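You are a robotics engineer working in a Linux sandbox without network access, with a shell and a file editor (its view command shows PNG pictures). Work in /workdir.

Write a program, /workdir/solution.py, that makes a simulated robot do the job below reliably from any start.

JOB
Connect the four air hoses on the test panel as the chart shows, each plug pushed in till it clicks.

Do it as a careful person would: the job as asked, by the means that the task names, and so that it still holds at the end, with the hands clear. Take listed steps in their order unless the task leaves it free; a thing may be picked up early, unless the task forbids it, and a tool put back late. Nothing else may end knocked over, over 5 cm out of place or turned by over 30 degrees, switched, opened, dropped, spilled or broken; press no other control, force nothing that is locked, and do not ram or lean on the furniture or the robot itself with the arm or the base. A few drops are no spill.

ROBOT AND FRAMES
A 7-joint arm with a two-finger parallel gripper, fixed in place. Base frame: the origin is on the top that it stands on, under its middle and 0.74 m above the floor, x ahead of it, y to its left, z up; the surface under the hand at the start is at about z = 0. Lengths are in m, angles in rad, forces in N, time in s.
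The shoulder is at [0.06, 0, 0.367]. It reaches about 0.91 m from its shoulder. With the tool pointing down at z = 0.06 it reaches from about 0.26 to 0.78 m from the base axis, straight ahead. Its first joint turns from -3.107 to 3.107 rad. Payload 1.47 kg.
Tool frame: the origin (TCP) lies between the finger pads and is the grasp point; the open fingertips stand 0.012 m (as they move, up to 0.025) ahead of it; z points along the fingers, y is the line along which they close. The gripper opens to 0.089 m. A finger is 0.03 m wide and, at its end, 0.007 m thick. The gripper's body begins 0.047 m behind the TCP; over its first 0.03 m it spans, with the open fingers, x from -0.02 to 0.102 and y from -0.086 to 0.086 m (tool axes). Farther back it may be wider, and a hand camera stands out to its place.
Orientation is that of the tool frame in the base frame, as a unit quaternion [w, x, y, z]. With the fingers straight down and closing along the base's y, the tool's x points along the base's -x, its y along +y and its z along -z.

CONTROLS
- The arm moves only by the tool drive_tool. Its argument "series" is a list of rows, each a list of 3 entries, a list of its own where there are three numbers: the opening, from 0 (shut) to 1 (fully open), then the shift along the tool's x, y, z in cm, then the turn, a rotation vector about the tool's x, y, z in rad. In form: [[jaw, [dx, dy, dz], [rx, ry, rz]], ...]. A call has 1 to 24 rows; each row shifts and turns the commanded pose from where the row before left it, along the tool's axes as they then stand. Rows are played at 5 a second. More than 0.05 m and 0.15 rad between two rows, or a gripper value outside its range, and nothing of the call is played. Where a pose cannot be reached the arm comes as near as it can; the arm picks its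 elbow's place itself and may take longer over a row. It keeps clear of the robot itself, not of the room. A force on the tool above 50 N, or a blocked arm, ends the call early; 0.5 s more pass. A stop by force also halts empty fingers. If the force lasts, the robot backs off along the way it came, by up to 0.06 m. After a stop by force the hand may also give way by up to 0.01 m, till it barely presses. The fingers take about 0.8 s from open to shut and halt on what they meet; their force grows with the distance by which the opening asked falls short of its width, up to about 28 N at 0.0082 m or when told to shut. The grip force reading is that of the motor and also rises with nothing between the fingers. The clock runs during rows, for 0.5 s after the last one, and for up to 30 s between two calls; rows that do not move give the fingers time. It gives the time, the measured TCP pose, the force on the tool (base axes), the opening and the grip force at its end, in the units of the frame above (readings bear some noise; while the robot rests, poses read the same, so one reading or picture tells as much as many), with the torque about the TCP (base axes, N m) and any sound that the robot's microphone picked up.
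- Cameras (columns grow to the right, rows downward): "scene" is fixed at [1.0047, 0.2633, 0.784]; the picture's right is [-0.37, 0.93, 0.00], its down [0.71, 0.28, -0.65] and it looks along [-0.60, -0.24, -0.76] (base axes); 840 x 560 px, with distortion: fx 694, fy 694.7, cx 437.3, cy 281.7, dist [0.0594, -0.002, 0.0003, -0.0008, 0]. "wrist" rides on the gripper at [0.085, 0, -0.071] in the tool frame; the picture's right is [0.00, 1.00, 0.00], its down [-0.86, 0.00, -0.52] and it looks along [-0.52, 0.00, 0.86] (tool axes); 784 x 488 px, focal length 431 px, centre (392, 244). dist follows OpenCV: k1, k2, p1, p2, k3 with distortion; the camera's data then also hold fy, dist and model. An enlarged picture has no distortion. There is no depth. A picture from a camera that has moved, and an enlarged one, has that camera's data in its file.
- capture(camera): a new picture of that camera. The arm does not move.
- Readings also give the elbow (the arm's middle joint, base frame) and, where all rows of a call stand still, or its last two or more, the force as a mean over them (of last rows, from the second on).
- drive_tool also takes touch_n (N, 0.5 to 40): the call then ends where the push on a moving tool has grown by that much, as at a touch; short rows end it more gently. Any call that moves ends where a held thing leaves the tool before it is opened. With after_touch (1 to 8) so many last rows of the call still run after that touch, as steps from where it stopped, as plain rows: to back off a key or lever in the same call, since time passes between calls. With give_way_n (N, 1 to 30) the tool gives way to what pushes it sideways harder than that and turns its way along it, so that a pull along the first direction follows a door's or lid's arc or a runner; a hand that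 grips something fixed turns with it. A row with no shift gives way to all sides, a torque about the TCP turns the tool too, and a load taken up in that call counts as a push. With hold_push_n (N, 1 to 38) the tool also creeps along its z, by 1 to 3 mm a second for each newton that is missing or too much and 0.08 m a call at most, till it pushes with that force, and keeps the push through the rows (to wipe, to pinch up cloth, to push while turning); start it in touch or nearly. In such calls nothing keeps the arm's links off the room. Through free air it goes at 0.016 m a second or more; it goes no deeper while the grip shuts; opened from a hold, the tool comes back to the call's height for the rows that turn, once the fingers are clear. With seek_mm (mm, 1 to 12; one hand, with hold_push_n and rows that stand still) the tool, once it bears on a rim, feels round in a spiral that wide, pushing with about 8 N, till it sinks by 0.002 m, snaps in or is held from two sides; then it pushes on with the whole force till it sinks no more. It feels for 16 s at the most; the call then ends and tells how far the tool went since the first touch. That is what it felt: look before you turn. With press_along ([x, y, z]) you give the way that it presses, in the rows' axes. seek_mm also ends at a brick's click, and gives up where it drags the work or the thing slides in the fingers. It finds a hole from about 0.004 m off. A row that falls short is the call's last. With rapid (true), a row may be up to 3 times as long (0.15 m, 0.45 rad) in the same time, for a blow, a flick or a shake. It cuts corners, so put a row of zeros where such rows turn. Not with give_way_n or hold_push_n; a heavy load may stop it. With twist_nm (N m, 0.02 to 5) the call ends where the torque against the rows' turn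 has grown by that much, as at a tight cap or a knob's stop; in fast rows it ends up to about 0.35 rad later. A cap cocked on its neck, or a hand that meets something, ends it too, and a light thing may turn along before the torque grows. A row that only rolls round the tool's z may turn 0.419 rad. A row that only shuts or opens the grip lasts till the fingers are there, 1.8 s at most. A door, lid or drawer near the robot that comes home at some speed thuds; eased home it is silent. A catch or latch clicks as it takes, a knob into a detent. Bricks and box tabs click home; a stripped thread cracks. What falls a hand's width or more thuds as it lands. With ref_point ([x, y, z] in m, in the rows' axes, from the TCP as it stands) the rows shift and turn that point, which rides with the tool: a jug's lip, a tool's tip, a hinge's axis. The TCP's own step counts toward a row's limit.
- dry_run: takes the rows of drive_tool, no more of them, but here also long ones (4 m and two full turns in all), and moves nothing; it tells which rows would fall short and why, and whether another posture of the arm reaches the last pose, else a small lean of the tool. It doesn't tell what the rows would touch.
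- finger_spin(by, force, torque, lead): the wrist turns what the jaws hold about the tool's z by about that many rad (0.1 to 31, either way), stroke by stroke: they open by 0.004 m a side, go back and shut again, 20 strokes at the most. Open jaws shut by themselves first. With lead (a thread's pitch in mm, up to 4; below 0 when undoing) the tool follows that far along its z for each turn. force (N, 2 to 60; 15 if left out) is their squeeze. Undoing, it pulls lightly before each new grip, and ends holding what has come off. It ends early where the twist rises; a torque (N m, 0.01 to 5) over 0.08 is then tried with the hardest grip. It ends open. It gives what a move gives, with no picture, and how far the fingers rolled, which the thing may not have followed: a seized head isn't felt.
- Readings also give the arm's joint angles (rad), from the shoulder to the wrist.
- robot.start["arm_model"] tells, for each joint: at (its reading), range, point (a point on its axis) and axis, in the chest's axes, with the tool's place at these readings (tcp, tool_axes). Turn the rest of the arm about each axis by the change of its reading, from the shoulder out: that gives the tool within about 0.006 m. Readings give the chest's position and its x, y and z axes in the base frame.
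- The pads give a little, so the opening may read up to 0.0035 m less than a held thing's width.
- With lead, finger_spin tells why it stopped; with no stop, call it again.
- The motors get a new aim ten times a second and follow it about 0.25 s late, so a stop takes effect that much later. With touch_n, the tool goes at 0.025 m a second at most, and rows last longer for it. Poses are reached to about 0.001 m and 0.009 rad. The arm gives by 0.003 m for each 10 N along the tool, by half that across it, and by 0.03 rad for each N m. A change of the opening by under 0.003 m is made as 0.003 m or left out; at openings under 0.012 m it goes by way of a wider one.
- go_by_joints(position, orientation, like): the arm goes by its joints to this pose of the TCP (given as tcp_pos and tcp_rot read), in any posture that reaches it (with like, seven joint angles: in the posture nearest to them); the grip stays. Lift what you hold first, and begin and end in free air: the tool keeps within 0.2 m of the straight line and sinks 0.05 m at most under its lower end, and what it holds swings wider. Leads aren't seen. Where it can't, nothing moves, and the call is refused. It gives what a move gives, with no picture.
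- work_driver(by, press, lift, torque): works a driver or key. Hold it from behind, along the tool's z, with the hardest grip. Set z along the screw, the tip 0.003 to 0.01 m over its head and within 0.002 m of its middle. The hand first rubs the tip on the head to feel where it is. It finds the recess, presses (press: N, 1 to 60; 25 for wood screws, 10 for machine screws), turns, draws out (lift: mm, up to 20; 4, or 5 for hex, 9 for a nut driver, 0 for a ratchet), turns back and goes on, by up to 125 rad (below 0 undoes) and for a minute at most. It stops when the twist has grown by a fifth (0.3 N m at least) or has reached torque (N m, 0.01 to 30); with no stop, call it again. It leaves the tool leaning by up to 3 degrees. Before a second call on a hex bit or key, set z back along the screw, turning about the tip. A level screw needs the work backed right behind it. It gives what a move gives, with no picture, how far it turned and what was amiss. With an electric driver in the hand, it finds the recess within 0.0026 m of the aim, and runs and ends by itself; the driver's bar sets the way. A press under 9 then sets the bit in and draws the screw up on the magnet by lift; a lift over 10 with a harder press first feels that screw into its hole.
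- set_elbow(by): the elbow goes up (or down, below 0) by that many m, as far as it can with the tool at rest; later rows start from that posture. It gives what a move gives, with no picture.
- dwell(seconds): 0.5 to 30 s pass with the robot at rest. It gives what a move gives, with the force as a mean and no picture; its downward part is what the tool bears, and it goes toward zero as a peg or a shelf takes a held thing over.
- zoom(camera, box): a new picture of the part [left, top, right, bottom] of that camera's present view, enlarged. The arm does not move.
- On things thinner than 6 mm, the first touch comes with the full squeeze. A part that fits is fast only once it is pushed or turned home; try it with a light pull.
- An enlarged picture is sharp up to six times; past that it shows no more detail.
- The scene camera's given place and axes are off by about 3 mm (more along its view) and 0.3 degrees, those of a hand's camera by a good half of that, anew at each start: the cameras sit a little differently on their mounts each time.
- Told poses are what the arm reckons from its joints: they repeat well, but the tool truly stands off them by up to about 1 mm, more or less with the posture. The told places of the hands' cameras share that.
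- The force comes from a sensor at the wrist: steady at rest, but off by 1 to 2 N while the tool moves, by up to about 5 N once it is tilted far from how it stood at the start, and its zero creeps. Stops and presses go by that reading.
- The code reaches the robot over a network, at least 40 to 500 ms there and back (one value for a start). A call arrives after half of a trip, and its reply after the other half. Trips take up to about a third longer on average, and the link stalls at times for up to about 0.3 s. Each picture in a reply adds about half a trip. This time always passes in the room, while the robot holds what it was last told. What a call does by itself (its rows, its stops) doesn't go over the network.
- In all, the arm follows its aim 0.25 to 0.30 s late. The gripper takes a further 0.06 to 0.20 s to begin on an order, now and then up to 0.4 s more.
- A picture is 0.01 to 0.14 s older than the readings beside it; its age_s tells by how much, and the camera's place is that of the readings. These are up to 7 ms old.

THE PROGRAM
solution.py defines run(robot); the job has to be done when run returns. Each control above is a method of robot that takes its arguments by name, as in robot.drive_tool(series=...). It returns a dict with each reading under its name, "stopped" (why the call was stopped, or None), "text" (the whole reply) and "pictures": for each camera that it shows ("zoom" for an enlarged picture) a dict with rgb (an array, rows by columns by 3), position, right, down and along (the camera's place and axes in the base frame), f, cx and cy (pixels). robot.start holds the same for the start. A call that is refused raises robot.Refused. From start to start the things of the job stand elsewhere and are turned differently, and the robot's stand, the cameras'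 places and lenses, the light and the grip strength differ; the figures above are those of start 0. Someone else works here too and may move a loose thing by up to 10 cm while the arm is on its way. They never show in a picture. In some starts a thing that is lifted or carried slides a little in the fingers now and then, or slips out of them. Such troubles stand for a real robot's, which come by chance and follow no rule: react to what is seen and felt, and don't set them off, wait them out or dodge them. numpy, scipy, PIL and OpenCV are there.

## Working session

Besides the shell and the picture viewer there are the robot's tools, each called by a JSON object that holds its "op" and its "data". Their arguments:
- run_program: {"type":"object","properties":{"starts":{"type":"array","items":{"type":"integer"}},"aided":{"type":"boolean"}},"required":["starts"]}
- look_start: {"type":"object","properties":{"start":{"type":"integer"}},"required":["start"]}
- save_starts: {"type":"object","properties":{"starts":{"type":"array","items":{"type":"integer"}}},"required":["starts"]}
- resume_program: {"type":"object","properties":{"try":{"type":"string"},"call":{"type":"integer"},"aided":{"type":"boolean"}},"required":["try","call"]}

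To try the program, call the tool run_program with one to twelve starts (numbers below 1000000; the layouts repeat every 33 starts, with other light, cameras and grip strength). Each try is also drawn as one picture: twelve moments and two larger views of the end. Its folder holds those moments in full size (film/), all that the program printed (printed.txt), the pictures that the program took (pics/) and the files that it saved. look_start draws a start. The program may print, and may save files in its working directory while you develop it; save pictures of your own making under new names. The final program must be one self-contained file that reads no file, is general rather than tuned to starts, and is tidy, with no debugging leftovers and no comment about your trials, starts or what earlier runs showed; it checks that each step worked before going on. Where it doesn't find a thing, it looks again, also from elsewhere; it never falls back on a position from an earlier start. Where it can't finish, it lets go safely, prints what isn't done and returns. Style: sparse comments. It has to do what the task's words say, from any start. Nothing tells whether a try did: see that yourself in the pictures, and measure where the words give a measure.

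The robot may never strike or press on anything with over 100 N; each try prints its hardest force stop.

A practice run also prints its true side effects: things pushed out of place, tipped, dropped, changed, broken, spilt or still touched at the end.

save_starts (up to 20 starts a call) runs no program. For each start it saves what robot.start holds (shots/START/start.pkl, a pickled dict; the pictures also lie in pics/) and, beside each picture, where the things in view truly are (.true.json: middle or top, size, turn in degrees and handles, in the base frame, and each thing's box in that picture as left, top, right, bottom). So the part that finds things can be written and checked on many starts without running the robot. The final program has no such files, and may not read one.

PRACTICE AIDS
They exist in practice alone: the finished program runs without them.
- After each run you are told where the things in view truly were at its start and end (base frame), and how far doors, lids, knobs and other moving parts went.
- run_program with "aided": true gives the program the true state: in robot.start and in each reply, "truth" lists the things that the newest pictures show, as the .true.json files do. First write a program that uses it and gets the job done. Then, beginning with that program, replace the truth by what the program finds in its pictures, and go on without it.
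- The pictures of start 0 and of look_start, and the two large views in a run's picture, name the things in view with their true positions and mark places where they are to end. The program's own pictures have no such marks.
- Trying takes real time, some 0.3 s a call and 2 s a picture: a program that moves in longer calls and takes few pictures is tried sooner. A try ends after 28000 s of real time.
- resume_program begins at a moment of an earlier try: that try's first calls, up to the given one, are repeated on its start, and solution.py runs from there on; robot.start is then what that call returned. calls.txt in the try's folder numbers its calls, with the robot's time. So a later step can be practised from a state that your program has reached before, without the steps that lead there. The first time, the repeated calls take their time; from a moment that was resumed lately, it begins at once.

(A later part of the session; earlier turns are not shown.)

```bash
cd /workdir; cat src/p1.py
```

```text
"""Connects the four air hoses on the test panel as the chart shows."""
from itertools import permutations, product

import cv2
import numpy as np
from scipy.ndimage import gaussian_filter1d, map_coordinates
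from scipy.optimize import least_squares
from scipy.spatial.transform import Rotation

UP = np.array([0.0, 0.0, 1.0])
COLOURS = ("red", "green", "blue", "yellow")

# Panel: its ports along the row, the height of their faces and the radius of their brass rings.
PORTS = dict(zip("1234ABCD", (-0.176, -0.138, -0.1, -0.062, 0.014, 0.084, 0.138, 0.176)))
PORT_Z, RING_R = 0.042, 0.00775
COILS = ((-0.156, -0.076, -0.02), (-0.081, -0.076, -0.02))
# Plate, blocks, valves, jaws and the room left for the chart: (along, along, front, front, top).
PANEL_BOXES = ((-0.21, 0.21, -0.087, 0.033, 0.010), (-0.196, 0.195, -0.02, 0.026, 0.042),
               (-0.18, -0.056, -0.09, 0.0, 0.038), (0.117, 0.195, -0.075, 0.0, 0.042),
               (-0.42, 0.42, -0.6, -0.115, 0.08), (-0.42, 0.42, -0.6, -0.16, 0.27))
STAND_BOX = (-0.3, 0.14, -0.135, 0.215, 0.10)
BOARD_Z = 0.009

# Plug, measured along its axis from the back of its coloured grip.
GRIP_LEN, TIP, PLUG_R = 0.022, 0.040, 0.007
GRIP_RIMS = ((0.0, 0.0055), (0.002, 0.0069), (GRIP_LEN, 0.0071))
SEATED_DEPTH = 0.0097

# Hand: the fingers lean against the plug's axis, so that a plug taken lying flat can be stood
# upright. Their lowest corner reaches DIP past the axis, HOLD_AT from the back of the grip.
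LEAN, HOLD_AT, DIP = np.radians(42), 0.006, 0.0055
FULL_GAP, FINGER_HALF, FINGER_TIP = 0.089, 0.015, 0.024
CAMERA = np.array([0.085, 0.0, -0.0713])
CAMERA_AXES = np.array([[0.0, 1.0, 0.0], [-0.856, 0.0, -0.517], [-0.517, 0.0, 0.856]])
FOCAL, PICTURE = 431.3, np.array([784, 488])
# Outline of an open finger in the wrist picture (pixels from its middle), and its distance.
FINGER_EDGES = np.array([[(-240.6, 115.3), (-213.1, 75.6)], [(-207.0, 71.5), (-189.7, 71.5)],
                         [(-176.4, 82.7), (-160.1, 143.9)], [(-160.1, 155.1), (-168.3, 180.6)]])
FINGER_DEPTH = 0.113


class Trouble(Exception):
    """A step did not work."""


def unit(v):
    v = np.asarray(v, float)
    return v / np.linalg.norm(v)


def heading(angle):
    return np.array([np.cos(angle), np.sin(angle), 0.0])


def turn(rotvec):
    return Rotation.from_rotvec(rotvec).as_matrix()


def rotvec(matrix):
    return Rotation.from_matrix(matrix).as_rotvec()


def frame(z, x):
    z = unit(z)
    x = unit(np.asarray(x, float) - z * (np.asarray(x, float) @ z))
    return np.column_stack([x, np.cross(z, x), z])


def hand_frame(nose, side, lean=LEAN):
    """Tool axes for a plug that points along nose, with the hand on the given side of it."""
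    return frame(nose, side) @ turn([0, -lean, 0])


def between(start, end, steps):
    """Poses along the straight way from start to end."""
    spin = rotvec(start[1].T @ end[1])
    return [(start[0] + t * (end[0] - start[0]), start[1] @ turn(t * spin))
            for t in np.linspace(0, 1, steps + 1)[1:]]


def hand_balls(gap):
    """Balls (x, y, z, radius) in the tool frame that trace the fingers, the body and the wrist."""
    finger = [(x, sign * (gap / 2 + y), z, r) for sign in (-1, 1) for x in (-0.0135, 0, 0.0135)
              for y, z, r in ((0.0015, 0.0225, 0.0015), (0.0055, 0.0225, 0.0015), (0.005, 0.011, 0.002),
                              (0.011, 0.0, 0.003), (0.012, -0.013, 0.004), (0.02, -0.028, 0.006))]
    body = [(x, y, -0.062, 0.015) for x in (-0.005, 0.025, 0.055, 0.087) for y in (-0.022, 0, 0.022)]
    links = [(0, sign * (0.028 + gap / 2), -0.055, 0.016) for sign in (-1, 1)]
    wrist = [(0, 0, z, 0.046) for z in (-0.12, -0.16, -0.2)] + [(0.07, 0, -0.1, 0.03)]
    return np.array(finger + body + links + wrist)


class Kinematics:
    """Forward and inverse kinematics for many joint vectors at once."""

    def __init__(self, model, chest):
        self.at = np.array(model["at"])
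        self.low, self.high = np.array(model["range"]).T
        self.points = np.array(model["point"]) + chest
        self.axes = np.array([unit(a) for a in model["axis"]])
        self.tcp = np.array(model["tcp"]) + chest
        self.tool = Rotation.from_matrix(np.array(model["tool_axes"]).T).as_matrix()
        self.cross = [np.cross(np.eye(3), a) for a in self.axes]

    def forward(self, q):
        n = len(q)
        rot, shift = np.tile(np.eye(3), (n, 1, 1)), np.zeros((n, 3))
        points, axes = np.empty((n, 7, 3)), np.empty((n, 7, 3))
        angle = (q - self.at)[:, :, None, None]
        sin, vers = np.sin(angle), 1 - np.cos(angle)
        for i, k in enumerate(self.cross):
            points[:, i] = rot @ self.points[i] + shift
            axes[:, i] = rot @ self.axes[i]
            rot = rot @ (np.eye(3) + sin[:, i] * k + vers[:, i] * (k @ k))
            shift = points[:, i] - rot @ self.points[i]
        return rot @ self.tcp + shift, rot @ self.tool, points, axes

    def room(self, q):
        return np.minimum(q - self.low, self.high - q)

    def solve(self, pos, rot, q, steps, pull=0.1, margin=0.1):
        """Damped least squares; the spare freedom keeps the elbow up and joints off their ends."""
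        for step in range(steps):
            p, r, points, axes = self.forward(q)
            miss = np.hstack([pos - p, 0.3 * rotvec(rot @ r.transpose(0, 2, 1))])
            jac_t = np.concatenate([np.cross(axes, p[:, None] - points), 0.3 * axes], 2)
            jac = jac_t.transpose(0, 2, 1)
            room = self.room(q) - margin
            weighted = np.clip(room / 0.2, 0.05, 1)[:, :, None] * jac_t
            inverse = weighted @ np.linalg.inv(jac @ weighted + 2e-5 * np.eye(6))
            dq = (inverse @ miss[:, :, None])[:, :, 0]
            if step < steps - 6:
                wish = 0.5 * np.sign(self.low + self.high - 2 * q) * np.clip(0.45 - room, 0, 1)
                wish[:, 2] -= pull * q[:, 2]
                dq += wish - (inverse @ (jac @ wish[:, :, None]))[:, :, 0]
            dq *= np.minimum(1, 0.4 / (1e-9 + np.abs(dq).max(1, keepdims=True)))
            q = np.clip(q + dq, self.low + margin, self.high - margin)
        return q, np.linalg.norm(miss, axis=1)

    def strain(self, q):
        return (q[:, 2] ** 2 + 8 * (np.clip(0.5 - self.room(q), 0, 1) ** 2).sum(1)
                + 0.1 * q[:, 4] ** 2 + 5 * np.clip(0.75 - q[:, 3], 0, 1) ** 2)

    def postures(self, pos, rot):
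        """Joint vectors that reach the pose, the easiest first."""
        bearing = np.arctan2(pos[1], pos[0])
        wrists = ((0, 1), (-1.3, 0.8), (1.3, 0.8), (0, -0.6), (1.3, -0.6), (-1.3, -0.6))
        seeds = np.array([[bearing - 0.6 * swing, 0.7, swing, 1.7, q5, q6, q7]
                          for swing in (-0.4, 0.4) for q5, q6 in wrists for q7 in (-2.3, 0, 2.3)])
        q, miss = self.solve(pos, rot, seeds, 45)
        q = q[(miss < 5e-4) & (np.abs(q[:, 2]) < 1.3) & (np.abs(q[:, 0]) < 1.8)]
        return q[np.argsort(self.strain(q))]

    def follow(self, q, poses):
        """Carries postures through a row of poses; gives the worst strain on the way too."""
        worst = np.zeros(len(q))
        for pos, rot in poses:
            new, miss = self.solve(pos, rot, q, 9, 0.05)
            jump = np.abs(new - q).max(1)
            worst = np.maximum(worst, self.strain(new) + 1e3 * (miss > 2e-3) + 3 * np.clip(jump - 0.5, 0, 9))
            q = new
        return q, worst


class Arm:
    """Moves the robot and keeps track of its commanded and measured pose."""

    def __init__(self, robot):
        self.robot = robot
        self.kin = Kinematics(robot.start["arm_model"], np.array(robot.start["chest position"]))
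        self.jaw = float(np.clip(robot.start["finger_gap"] / FULL_GAP, 0, 1))
        self.heard = ""
        self.mount, self.cast = np.zeros(3), np.zeros(2)
        self.read(robot.start)
        self.aim = (self.pos, self.rot)

    def read(self, reply):
        """Takes in a reply; tells whether its call ran to the end."""
        w, x, y, z = reply["tcp_rot"]
        self.pos, self.rot = np.array(reply["tcp_pos"]), Rotation.from_quat([x, y, z, w]).as_matrix()
        self.joints = np.array(reply["joint angles"])
        self.force, self.gap = np.array(reply["force"]), reply["finger_gap"]
        self.heard += str(reply.get("heard", ""))
        if reply["stopped"]:
            self.aim = (self.pos, self.rot)
        return not reply["stopped"]

    def drive(self, poses, step=0.035, **options):
        """Runs the commanded pose straight through the poses; tells whether nothing stopped it."""
        rows = []
        for pos, rot in poses:
            shift, spin = pos - self.aim[0], rotvec(self.aim[1].T @ rot)
            n = int(max(1, np.ceil(np.linalg.norm(shift) / step), np.ceil(np.linalg.norm(spin) / 0.11)))
            rows += [[self.jaw, (100 * shift / n @ self.aim[1] @ turn(spin * i / n)).tolist(), (spin / n).tolist()]
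                     for i in range(n)]
            self.aim = (pos, rot)
        return all(self.read(self.robot.drive_tool(series=rows[i:i + 24], **options))
                   for i in range(0, len(rows), 24))

    def go(self, *poses, **options):
        """A move through free air; tells whether the tool got to the last pose."""
        if not self.drive(poses, **options):
            return False
        pos, rot = poses[-1]
        if np.linalg.norm(self.pos - pos) < 0.007 and np.linalg.norm(rotvec(self.rot.T @ rot)) < 0.05:
            return True
        print('      short', self.pos - pos, rotvec(self.rot.T @ rot), self.joints, self.force)  #D
        self.aim = (self.pos, self.rot)
        return False

    def shift(self, by, **options):
        return self.drive([(self.aim[0] + by, self.aim[1])], **options)

    def open_to(self, gap):
        self.jaw = float(np.clip(gap / FULL_GAP, 0, 1))
        self.drive([self.aim])

    def by_joints(self, pos, rot, joints):
        x, y, z, w = Rotation.from_matrix(rot).as_quat().tolist()
        try:
            reply = self.robot.go_by_joints(position=pos.tolist(), orientation=[w, x, y, z], like=joints.tolist())
        except self.robot.Refused as e:  #R except self.robot.Refused:
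            print('      refused', e)  #D
            return False
        self.aim = (pos, rot)
        return self.read(reply)

    def look(self):
        return View(self.robot.capture(camera="wrist")["pictures"]["wrist"], self.mount, self.cast)

    def look_closely(self, point, size):
        """An enlarged picture that spans about size metres, top to bottom, round a point."""
        seen = CAMERA_AXES @ ((point - self.pos) @ self.rot - CAMERA) - self.mount
        depth = max(seen[2], 0.05)
        half = PICTURE * np.clip(size * FOCAL / depth / PICTURE[1], 1 / 6, 0.95) / 2
        middle = np.clip(PICTURE / 2 + FOCAL * seen[:2] / depth, half, PICTURE - half)
        box = [int(round(b)) for b in (*(middle - half), *(middle + half))]
        return View(self.robot.zoom(camera="wrist", box=box)["pictures"]["zoom"], self.mount, self.cast)
```

```bash
cd /workdir; cat src/p2.py
```

```text
class View:
    """A picture with its camera, and its colours as brightness-free log ratios."""

    def __init__(self, picture, mount=(0, 0, 0), cast=(0, 0)):
        self.axes = np.array([picture[k] for k in ("right", "down", "along")], float)
        self.origin = np.array(picture["position"], float) + mount @ self.axes
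        self.f, self.centre = picture["f"], np.array([picture["cx"], picture["cy"]], float)
        rgb = np.asarray(picture["rgb"], np.float32)
        self.size = np.array(rgb.shape[1::-1])
        self.rgb = cv2.GaussianBlur(rgb, (0, 0), 0.6 if self.f < 700 else 1.0)
        self.light = self.rgb.mean(2)
        log = np.log(self.rgb + 6)
        self.rg = log[..., 0] - log[..., 1] - float(cast[0])
        self.bg = log[..., 2] - log[..., 1] - float(cast[1])

    def project(self, points):
        d = (np.asarray(points) - self.origin) @ self.axes.T
        return self.centre + self.f * d[..., :2] / np.maximum(d[..., 2:], 1e-3)

    def rays(self, pixels):
        return (np.asarray(pixels) - self.centre) / self.f @ self.axes[:2] + self.axes[2]

    def on_level(self, pixels, z):
        d = self.rays(pixels)
        return self.origin + d * (z - self.origin[2]) / np.minimum(d[..., 2:], -1e-3)

    def scale(self, point):
        """Pixels to the metre at a point."""
        return self.f / ((point - self.origin) @ self.axes[2])

    def shows(self, points, margin=0):
        pixels = self.project(points)
        return ((pixels >= margin) & (pixels < self.size - margin)).all(-1)

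    def sample(self, image, points):
        u, v = np.moveaxis(self.project(points) - 0.5, -1, 0)
        return map_coordinates(image, [v, u], order=1, mode="nearest", output=np.float32)

    def tint(self, colour):
        """How strongly each pixel shows a hose's colour; about 1 on a plug, 0 on grey."""
        rg, bg = self.rg, self.bg
        if colour == "red":
            return np.minimum(rg, rg + bg) / 1.05
        if colour == "green":
            return np.minimum(-rg / 0.8, -bg / 0.5)
        if colour == "blue":
            return np.minimum(bg / 0.6, (bg - rg) / 1.1)
        return np.minimum((-bg - 0.3) / 1.05, (-bg - 1.6 * np.abs(rg - 0.15)) / 1.2)


def level_grid(centre, half_x, half_y, step):
    xs, ys = np.arange(-half_x, half_x + step / 2, step), np.arange(-half_y, half_y + step / 2, step)
    return centre + np.stack(np.broadcast_arrays(xs, ys[:, None], 0.0), -1)


def ring_response(view, grid, step):
    """High where a brass ring with a colourless middle and surround is centred."""
    brass = np.clip(view.sample(-view.bg, grid), 0, 1.2) * view.shows(grid)
    n = int(1.6 * RING_R / step)
    y, x = np.mgrid[-n:n + 1, -n:n + 1] * step
    r, sector = np.hypot(x, y) / RING_R, (np.arctan2(y, x) % (2 * np.pi) // (np.pi / 2)).astype(int)

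    def mean(zone):
        return cv2.filter2D(brass, -1, (zone / zone.sum()).astype(np.float32))

    ring, outer = (r > 0.62) & (r < 0.98), (r > 1.12) & (r < 1.45)
    inner = mean(r < 0.45)
    return np.mean([mean(ring & (sector == k)) - np.maximum(inner, mean(outer & (sector == k)))
                    for k in range(4)], 0)


class Panel:
    """The row of ports: along runs from port 1 to port D, front towards the labels' side."""

    def __init__(self, centre, angle):
        self.centre, self.along = centre, heading(angle)
        self.front = np.cross(self.along, UP)

    def port(self, name):
        return self.centre + PORTS[name] * self.along

    def local(self, points):
        return (np.asarray(points) - self.centre) @ np.column_stack([self.along, self.front, UP])


def find_panel(view, names=tuple(PORTS)):
    """Looks for the pattern of the named ports' rings anywhere in the picture."""
    step = 0.001
    grid = level_grid(view.on_level(view.centre, PORT_Z), 0.45, 0.35, step)
    response = ring_response(view, grid, step)
    peak = (response == cv2.dilate(response, np.ones((9, 9)))) & (response > 0.06)
    order = np.argsort(-response[peak])[:40]
    rings, strength = grid[peak][order, :2], np.minimum(response[peak][order], 0.25)
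    offsets = np.array([PORTS[n] for n in names])
    best, fit = 0, None
    for i, j in permutations(range(len(rings)), 2):
        span = np.linalg.norm(rings[j] - rings[i])
        along = (rings[j] - rings[i]) / span
        for a, _ in np.argwhere(np.abs(offsets - offsets[:, None] - span) < 0.003):
            miss = np.linalg.norm(rings[i] + np.outer(offsets - offsets[a], along)[:, None] - rings, axis=2)
            hit, which = miss.min(1) < 0.0035, miss.argmin(1)
            if hit.sum() >= max(4, len(names) - 1) and strength[which[hit]].sum() > best:
                best, fit = strength[which[hit]].sum(), (offsets[hit], rings[which[hit]])
    if fit is None:
        return None
    along, centre = np.polyfit(*fit, 1)
    return Panel(np.append(centre, PORT_Z), np.arctan2(along[1], along[0]))


def colour_cast(view):
    """The camera's cast, from the chart's paper: the brightest large thing in view."""
    paper = view.light > np.percentile(view.light, 88)
    return np.clip([np.median(view.rg[paper]) - 0.025, np.median(view.bg[paper]) + 0.07], -0.2, 0.2)


def chart_dots(view):
    """Black dots from which a coloured line rises: their pixels and the lines' colours."""
    paper = cv2.dilate(view.light, np.ones((31, 31)))
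    ink = (view.light < 0.42 * paper) & (np.abs(view.rg) < 0.4) & (np.abs(view.bg) < 0.45) & (paper > 60)
    depth = cv2.distanceTransform(ink.astype(np.uint8), cv2.DIST_L2, 5)
    tints = np.array([view.tint(c) for c in COLOURS])
    rise = unit(view.axes[:2] @ UP)
    across = np.array([-rise[1], rise[0]])
    dots = []
    for v, u in np.argwhere((depth == cv2.dilate(depth, np.ones((9, 9)))) & (depth > 2.5) & (depth < 16)):
        r, spot = depth[v, u], np.array([u, v], float)
        if any(np.linalg.norm(spot - d[0]) < 2 * r for d in dots):
            continue
        line = spot + r * (np.linspace(1.7, 3.2, 5)[:, None, None] * rise + np.linspace(-1, 1, 15)[:, None] * across)
        score = [map_coordinates(t, line.T[::-1], order=1).max(0).min() for t in tints]
        if max(score) > 0.25:
            dots.append((spot, COLOURS[np.argmax(score)]))
    return dots


def read_chart(view):
    """The chart draws the ports as a row of dots, spaced as on the panel, and joins them in colour."""
    dots = chart_dots(view)
    spots = np.array([d[0] for d in dots])
    offsets = np.array(list(PORTS.values()))
    share = (offsets - offsets[0]) / np.ptp(offsets)
    for i, j in permutations(range(len(dots)), 2):
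        span = np.linalg.norm(spots[j] - spots[i])
        for slant in np.linspace(-0.4, 0.4, 17) if span > 120 else ():
            t = share * (1 + slant) / (1 + slant * share)
            miss = np.linalg.norm(spots[i] + np.outer(t, spots[j] - spots[i])[:, None] - spots, axis=2)
            colours = [dots[k][1] for k in miss.argmin(1)]
            if miss.min(1).max() < 0.016 * span and all(colours.count(c) == 2 for c in COLOURS):
                return dict(zip(PORTS, colours))
    return None


def locate_port(view, guess):
    """Fits the port's ring to its outline, whose size gives the distance; None if it is not seen."""
    step = 0.0004
    grid = level_grid(guess, 0.026, 0.026, step)
    response = ring_response(view, grid, step) * (np.linalg.norm(grid - guess, axis=2) < 0.014)
    if response.max() < 0.08:
        return None
    centre = grid.reshape(-1, 3)[response.argmax()]
    spokes = np.array([heading(a) for a in np.linspace(0, 2 * np.pi, 60, endpoint=False)])
    radii = RING_R + np.arange(-0.002, 0.002, 0.00004)
    points = centre + spokes[:, None] * radii[:, None]
    brass = view.sample(view.rgb[..., 0] - view.rgb[..., 2], points) / view.sample(view.light, points).mean()
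    fall = -gaussian_filter1d(brass, 5, axis=1, order=1, mode="nearest")
    seen = (fall.max(1) > 0.008) & (fall.argmax(1) % (len(radii) - 1) > 0)
    rays = points[np.arange(len(spokes)), fall.argmax(1)][seen] - view.origin

    def miss(middle):
        rim = view.origin + rays * (middle[2] - view.origin[2]) / rays[:, 2:]
        return np.append(np.linalg.norm(rim - middle, axis=1) - RING_R, 0.02 * (middle[2] - guess[2]))

    for loss, width in (("soft_l1", 3e-4), ("cauchy", 1e-4)):
        centre = least_squares(miss, centre, loss=loss, f_scale=width, x_scale=1e-3).x
    print('        ring', (np.abs(miss(centre)) < 2e-4).sum(), round(response.max(), 2), end=' ')  #D
    return centre if (np.abs(miss(centre)) < 2e-4).sum() >= 36 and abs(centre[2] - PORT_Z) < 0.006 else None


class Plug:
    """A plug's place: the back of its grip, and the way its nose points."""

    def __init__(self, back, nose):
        self.back, self.nose = back, nose

    def at(self, s):
        return self.back + np.multiply.outer(s, self.nose)

    @property
    def middle(self):
        return self.at(GRIP_LEN / 2)

    def flipped(self):  #D
        return Plug(self.at(GRIP_LEN), -self.nose)  #D

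    def in_tool(self, pos, rot):
        return Plug((self.back - pos) @ rot, self.nose @ rot)

    def in_base(self, pos, rot):
        return Plug(pos + rot @ self.back, rot @ self.nose)


def thick_parts(view, colour, level):
    """Labels the patches of a colour that are thicker than a hose at the given height."""
    pixels = np.indices(view.size).T
    scale = view.f * np.clip(-view.rays(pixels)[..., 2], 0.3, None) / (view.origin[2] - level)
    mask = (cv2.GaussianBlur(view.tint(colour), (0, 0), 0.7) > 0.52).astype(np.uint8)
    core = cv2.distanceTransform(mask, cv2.DIST_L2, 5) > 0.0034 * scale + 1.3
    near = cv2.distanceTransform((~core).astype(np.uint8), cv2.DIST_L2, 5) < 0.0054 * scale + 1.3
    return cv2.connectedComponentsWithStats(mask * near)


def hose_behind(view, tint, plug):
    """How much hose is seen where it should leave the plug."""
    across = unit(np.cross(plug.nose, plug.back - view.origin))
    points = plug.at(np.linspace(-0.010, -0.020, 6))[:, None] + np.linspace(-0.002, 0.002, 5)[:, None] * across
    return np.clip(view.sample(tint, points).max(1), 0, 0.7).mean() / 0.7


def spot_plugs(view, colour, level=0.012):
    """Rough places of all plugs of a colour, taken to lie flat at the given height."""
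    _, _, stats, centres = thick_parts(view, colour, level)
    tint, plugs = view.tint(colour), []
    for area, pixel in zip(stats[1:, cv2.CC_STAT_AREA], centres[1:] + 0.5):
        middle = view.on_level(pixel, level)
        if not 0.3 < area / (2 * PLUG_R * GRIP_LEN * view.scale(middle) ** 2) < 2.6:
            continue
        options = [Plug(middle - GRIP_LEN / 2 * heading(a), heading(a)) for a in np.radians(np.arange(0, 360, 7.5))]
        scores = [hose_behind(view, tint, p) + np.clip(view.sample(tint, p.at(np.array([0.001, 0.023]))), 0, 1).mean()
                  for p in options]
        plugs.append(options[np.argmax(scores)])
    return plugs


def grip_outline(view, plug):
    """Pixels on the rims of the coloured grip, as far as they face the camera."""
    toward = frame(plug.nose, view.origin - plug.middle)
    angles = np.linspace(-np.pi / 2, np.pi / 2, 25)
    arc = np.outer(np.cos(angles), toward[:, 0]) + np.outer(np.sin(angles), toward[:, 1])
    return view.project(np.vstack([plug.at(s) + r * arc for s, r in GRIP_RIMS]))


def fit_plug(views, colour, guess):
    """Fits a plug to the outline of its grip in two or more views; None if it is not there."""
    angles = np.linspace(0, 2 * np.pi, 36, endpoint=False)
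    normals = np.array([np.cos(angles), np.sin(angles)])
    extents, lines = [], []
    for view in views:
        scale = view.scale(guess.middle)
        count, labels, stats, centres = thick_parts(view, colour, guess.middle[2])
        away = np.linalg.norm(centres[1:] - view.project(guess.middle), axis=1) / scale
        if count < 2 or away.min() > 0.035:
            return None
        near = np.linalg.norm(centres[1:] - centres[1 + away.argmin()], axis=1) / scale < 0.018
        pixels = np.argwhere(np.isin(labels, 1 + np.flatnonzero(near)))[:, ::-1] + 0.5
        extents.append((pixels @ normals).max(0) + 0.5)
        lines.append(unit(view.rays(pixels.mean(0))))
    across = [np.eye(3) - np.outer(d, d) for d in lines]
    middle = np.linalg.solve(sum(across), sum(a @ v.origin for a, v in zip(across, views)))

    def place(x):
        nose = np.cos(x[4]) * heading(x[3]) + np.sin(x[4]) * UP
        return Plug(x[:3] - GRIP_LEN / 2 * nose, nose)

    def miss(x):
        return np.concatenate([((grip_outline(v, place(x)) @ normals).max(0) - e) / v.scale(middle)
                               for v, e in zip(views, extents)] + [[3e-4 * x[4]]])

    tints = [v.tint(colour) for v in views]
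    yaw = np.arctan2(guess.nose[1], guess.nose[0])
    fits = [least_squares(miss, [*middle, yaw + swing, pitch], loss="soft_l1", f_scale=3e-4,
                          x_scale=[1e-3] * 3 + [0.1] * 2, max_nfev=25)
            for swing, pitch in ((0, 0), (np.pi, 0), (1.5, 0.1), (0, -0.7), (np.pi, -0.7))]
    fit = min(fits, key=lambda f: np.abs(f.fun).mean() - 1e-3 * np.mean(
        [hose_behind(v, t, place(f.x)) for v, t in zip(views, tints)]))
    plug = place(fit.x)
    plug.miss = np.abs(fit.fun).mean()  #D
    plug.hose = [np.mean([hose_behind(v, t, p) for v, t in zip(views, tints)]) for p in (plug, plug.flipped())]  #D
    return plug if np.abs(fit.fun).mean() < 0.0012 and -0.004 < plug.middle[2] < 0.15 else None


def clutter(view, plug):
    """Balls (x, y, z, radius) for the other plugs and the hoses that lie round a plug."""
    level = max(plug.middle[2] - PLUG_R, 0) + 0.002
    grid = level_grid(np.append(plug.middle[:2], level), 0.05, 0.05, 0.001)
    coloured = np.max([view.sample(view.tint(c), grid) for c in COLOURS], 0) > 0.5
    pixels = view.project(grid) / view.scale(plug.middle)
    own = view.project(plug.at(np.linspace(-0.04, GRIP_LEN, 63))) / view.scale(plug.middle)
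    width = np.where(np.arange(63) > 38, PLUG_R + 0.002, 0.006)
    foreign = (np.linalg.norm(pixels[:, :, None] - own, axis=3) > width).all(2)
    balls = [(*point, 0.0015) for point in grid[coloured & foreign & view.shows(grid)]]
    for other in (p for c in COLOURS for p in spot_plugs(view, c, plug.middle[2])):
        if np.linalg.norm(other.middle - plug.middle) > 0.01:
            balls += [(*other.at(s), PLUG_R if 0 < s < 0.03 else 0.003) for s in np.arange(-0.006, TIP, 0.004)]
    return np.array(balls)


def see_held(view, colour, guess):
    """Measures the plug between the fingers from the two ends of its dark grip."""
    toward, across, nose = frame(guess.nose, view.origin - guess.middle).T
    s = np.arange(-0.018, 0.040, 0.0001)
    line = guess.at(s) + PLUG_R * toward
    strip = line + np.linspace(-0.0015, 0.0015, 9)[:, None, None] * across
    light, tint = (view.sample(image, strip).mean(0) for image in (view.rgb.min(2), view.tint(colour)))
    slope = gaussian_filter1d(light, 2, order=1, mode="nearest") / (light + 10)
    back, front = np.meshgrid(np.arange(len(s)), np.arange(len(s)), indexing="ij")
    score = (slope[front] - slope[back]) * (np.abs(s[front] - s[back] - GRIP_LEN) < 0.0025)
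    back, front = np.unravel_index(score.argmax(), score.shape)
    slope *= light + 10
    ends = []
    for i, sign in ((back, -1), (front, 1)):
        near = np.clip(np.arange(i - 4, i + 5), 0, len(s) - 1)
        weight = np.clip(sign * slope[near], 1e-6, None) ** 2
        ends.append(weight @ line[near] / weight.sum())
    collar = light[front + 8:front + 30]
    if not len(collar) or np.percentile(tint[back:front], 80) < 0.3 or collar.mean() < 1.3 * np.median(light[back:front]):
        return None
    sideways = np.arange(-0.011, 0.011, 0.0001)
    band = ends[1] - PLUG_R * toward + np.linspace(0.001, 0.002, 5)[:, None, None] * nose + sideways[:, None] * across
    edge = gaussian_filter1d(view.sample(view.light, band).mean(0), 2, order=1, mode="nearest")
    left, right = sideways[np.argmax(edge * (sideways < -0.004))], sideways[np.argmin(edge * (sideways > 0.004))]
    offset = (left + right) / 2 if abs(right - left - 2 * PLUG_R) < 0.0012 else 0.0
    rays = np.column_stack([unit(e - view.origin) for e in ends])
    rear_r = GRIP_RIMS[0][1]
    reach = np.linalg.lstsq(rays * [-1, 1], GRIP_LEN * nose + (PLUG_R - rear_r) * toward, rcond=None)[0]
    plug = Plug(view.origin + reach[0] * rays[:, 0] - rear_r * toward + offset * across, nose)
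    plug.width = right - left  #D
    return plug


def mount_error(views):
    """How far the wrist camera sits off its told place (camera axes), by the open fingers' outline."""
    light = np.log(np.max([v.light for v in views], 0) + 20)
    f, (cx, cy) = views[0].f, views[0].centre
    shifts = np.stack(np.meshgrid(*[np.arange(-28, 28, 0.5)] * 2), -1).reshape(-1, 1, 2)
    edges = FINGER_EDGES + (cx, cy)
    middle, seen = edges.mean((0, 1)), []
    for image in (light, light[:, ::-1]):
        score = 0
        for a, b in edges:
            points, outward = np.linspace(a, b, 12) + shifts - 0.5, unit([b[1] - a[1], a[0] - b[0]])
            outside, inside = (map_coordinates(image, (points + d * outward).T[::-1], order=1) for d in (1, -1))
            score = score + np.minimum(outside - inside, 0.6).mean(0)
        seen.append((middle + shifts[score.argmax(), 0] - (cx, cy)) / f)
    (left, row_a), (right, row_b) = seen
    nominal = np.append(FINGER_EDGES.mean((0, 1)) / f, 1) * FINGER_DEPTH
    depth = 2 * nominal[0] / (left + right)
    error = nominal * (0, 1, 1) - depth * np.array([(left - right) / 2, (row_a + row_b) / 2, 1])
    return error if abs(row_a - row_b) * f < 5 and np.abs(error).max() < 0.009 else np.zeros(3)
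```

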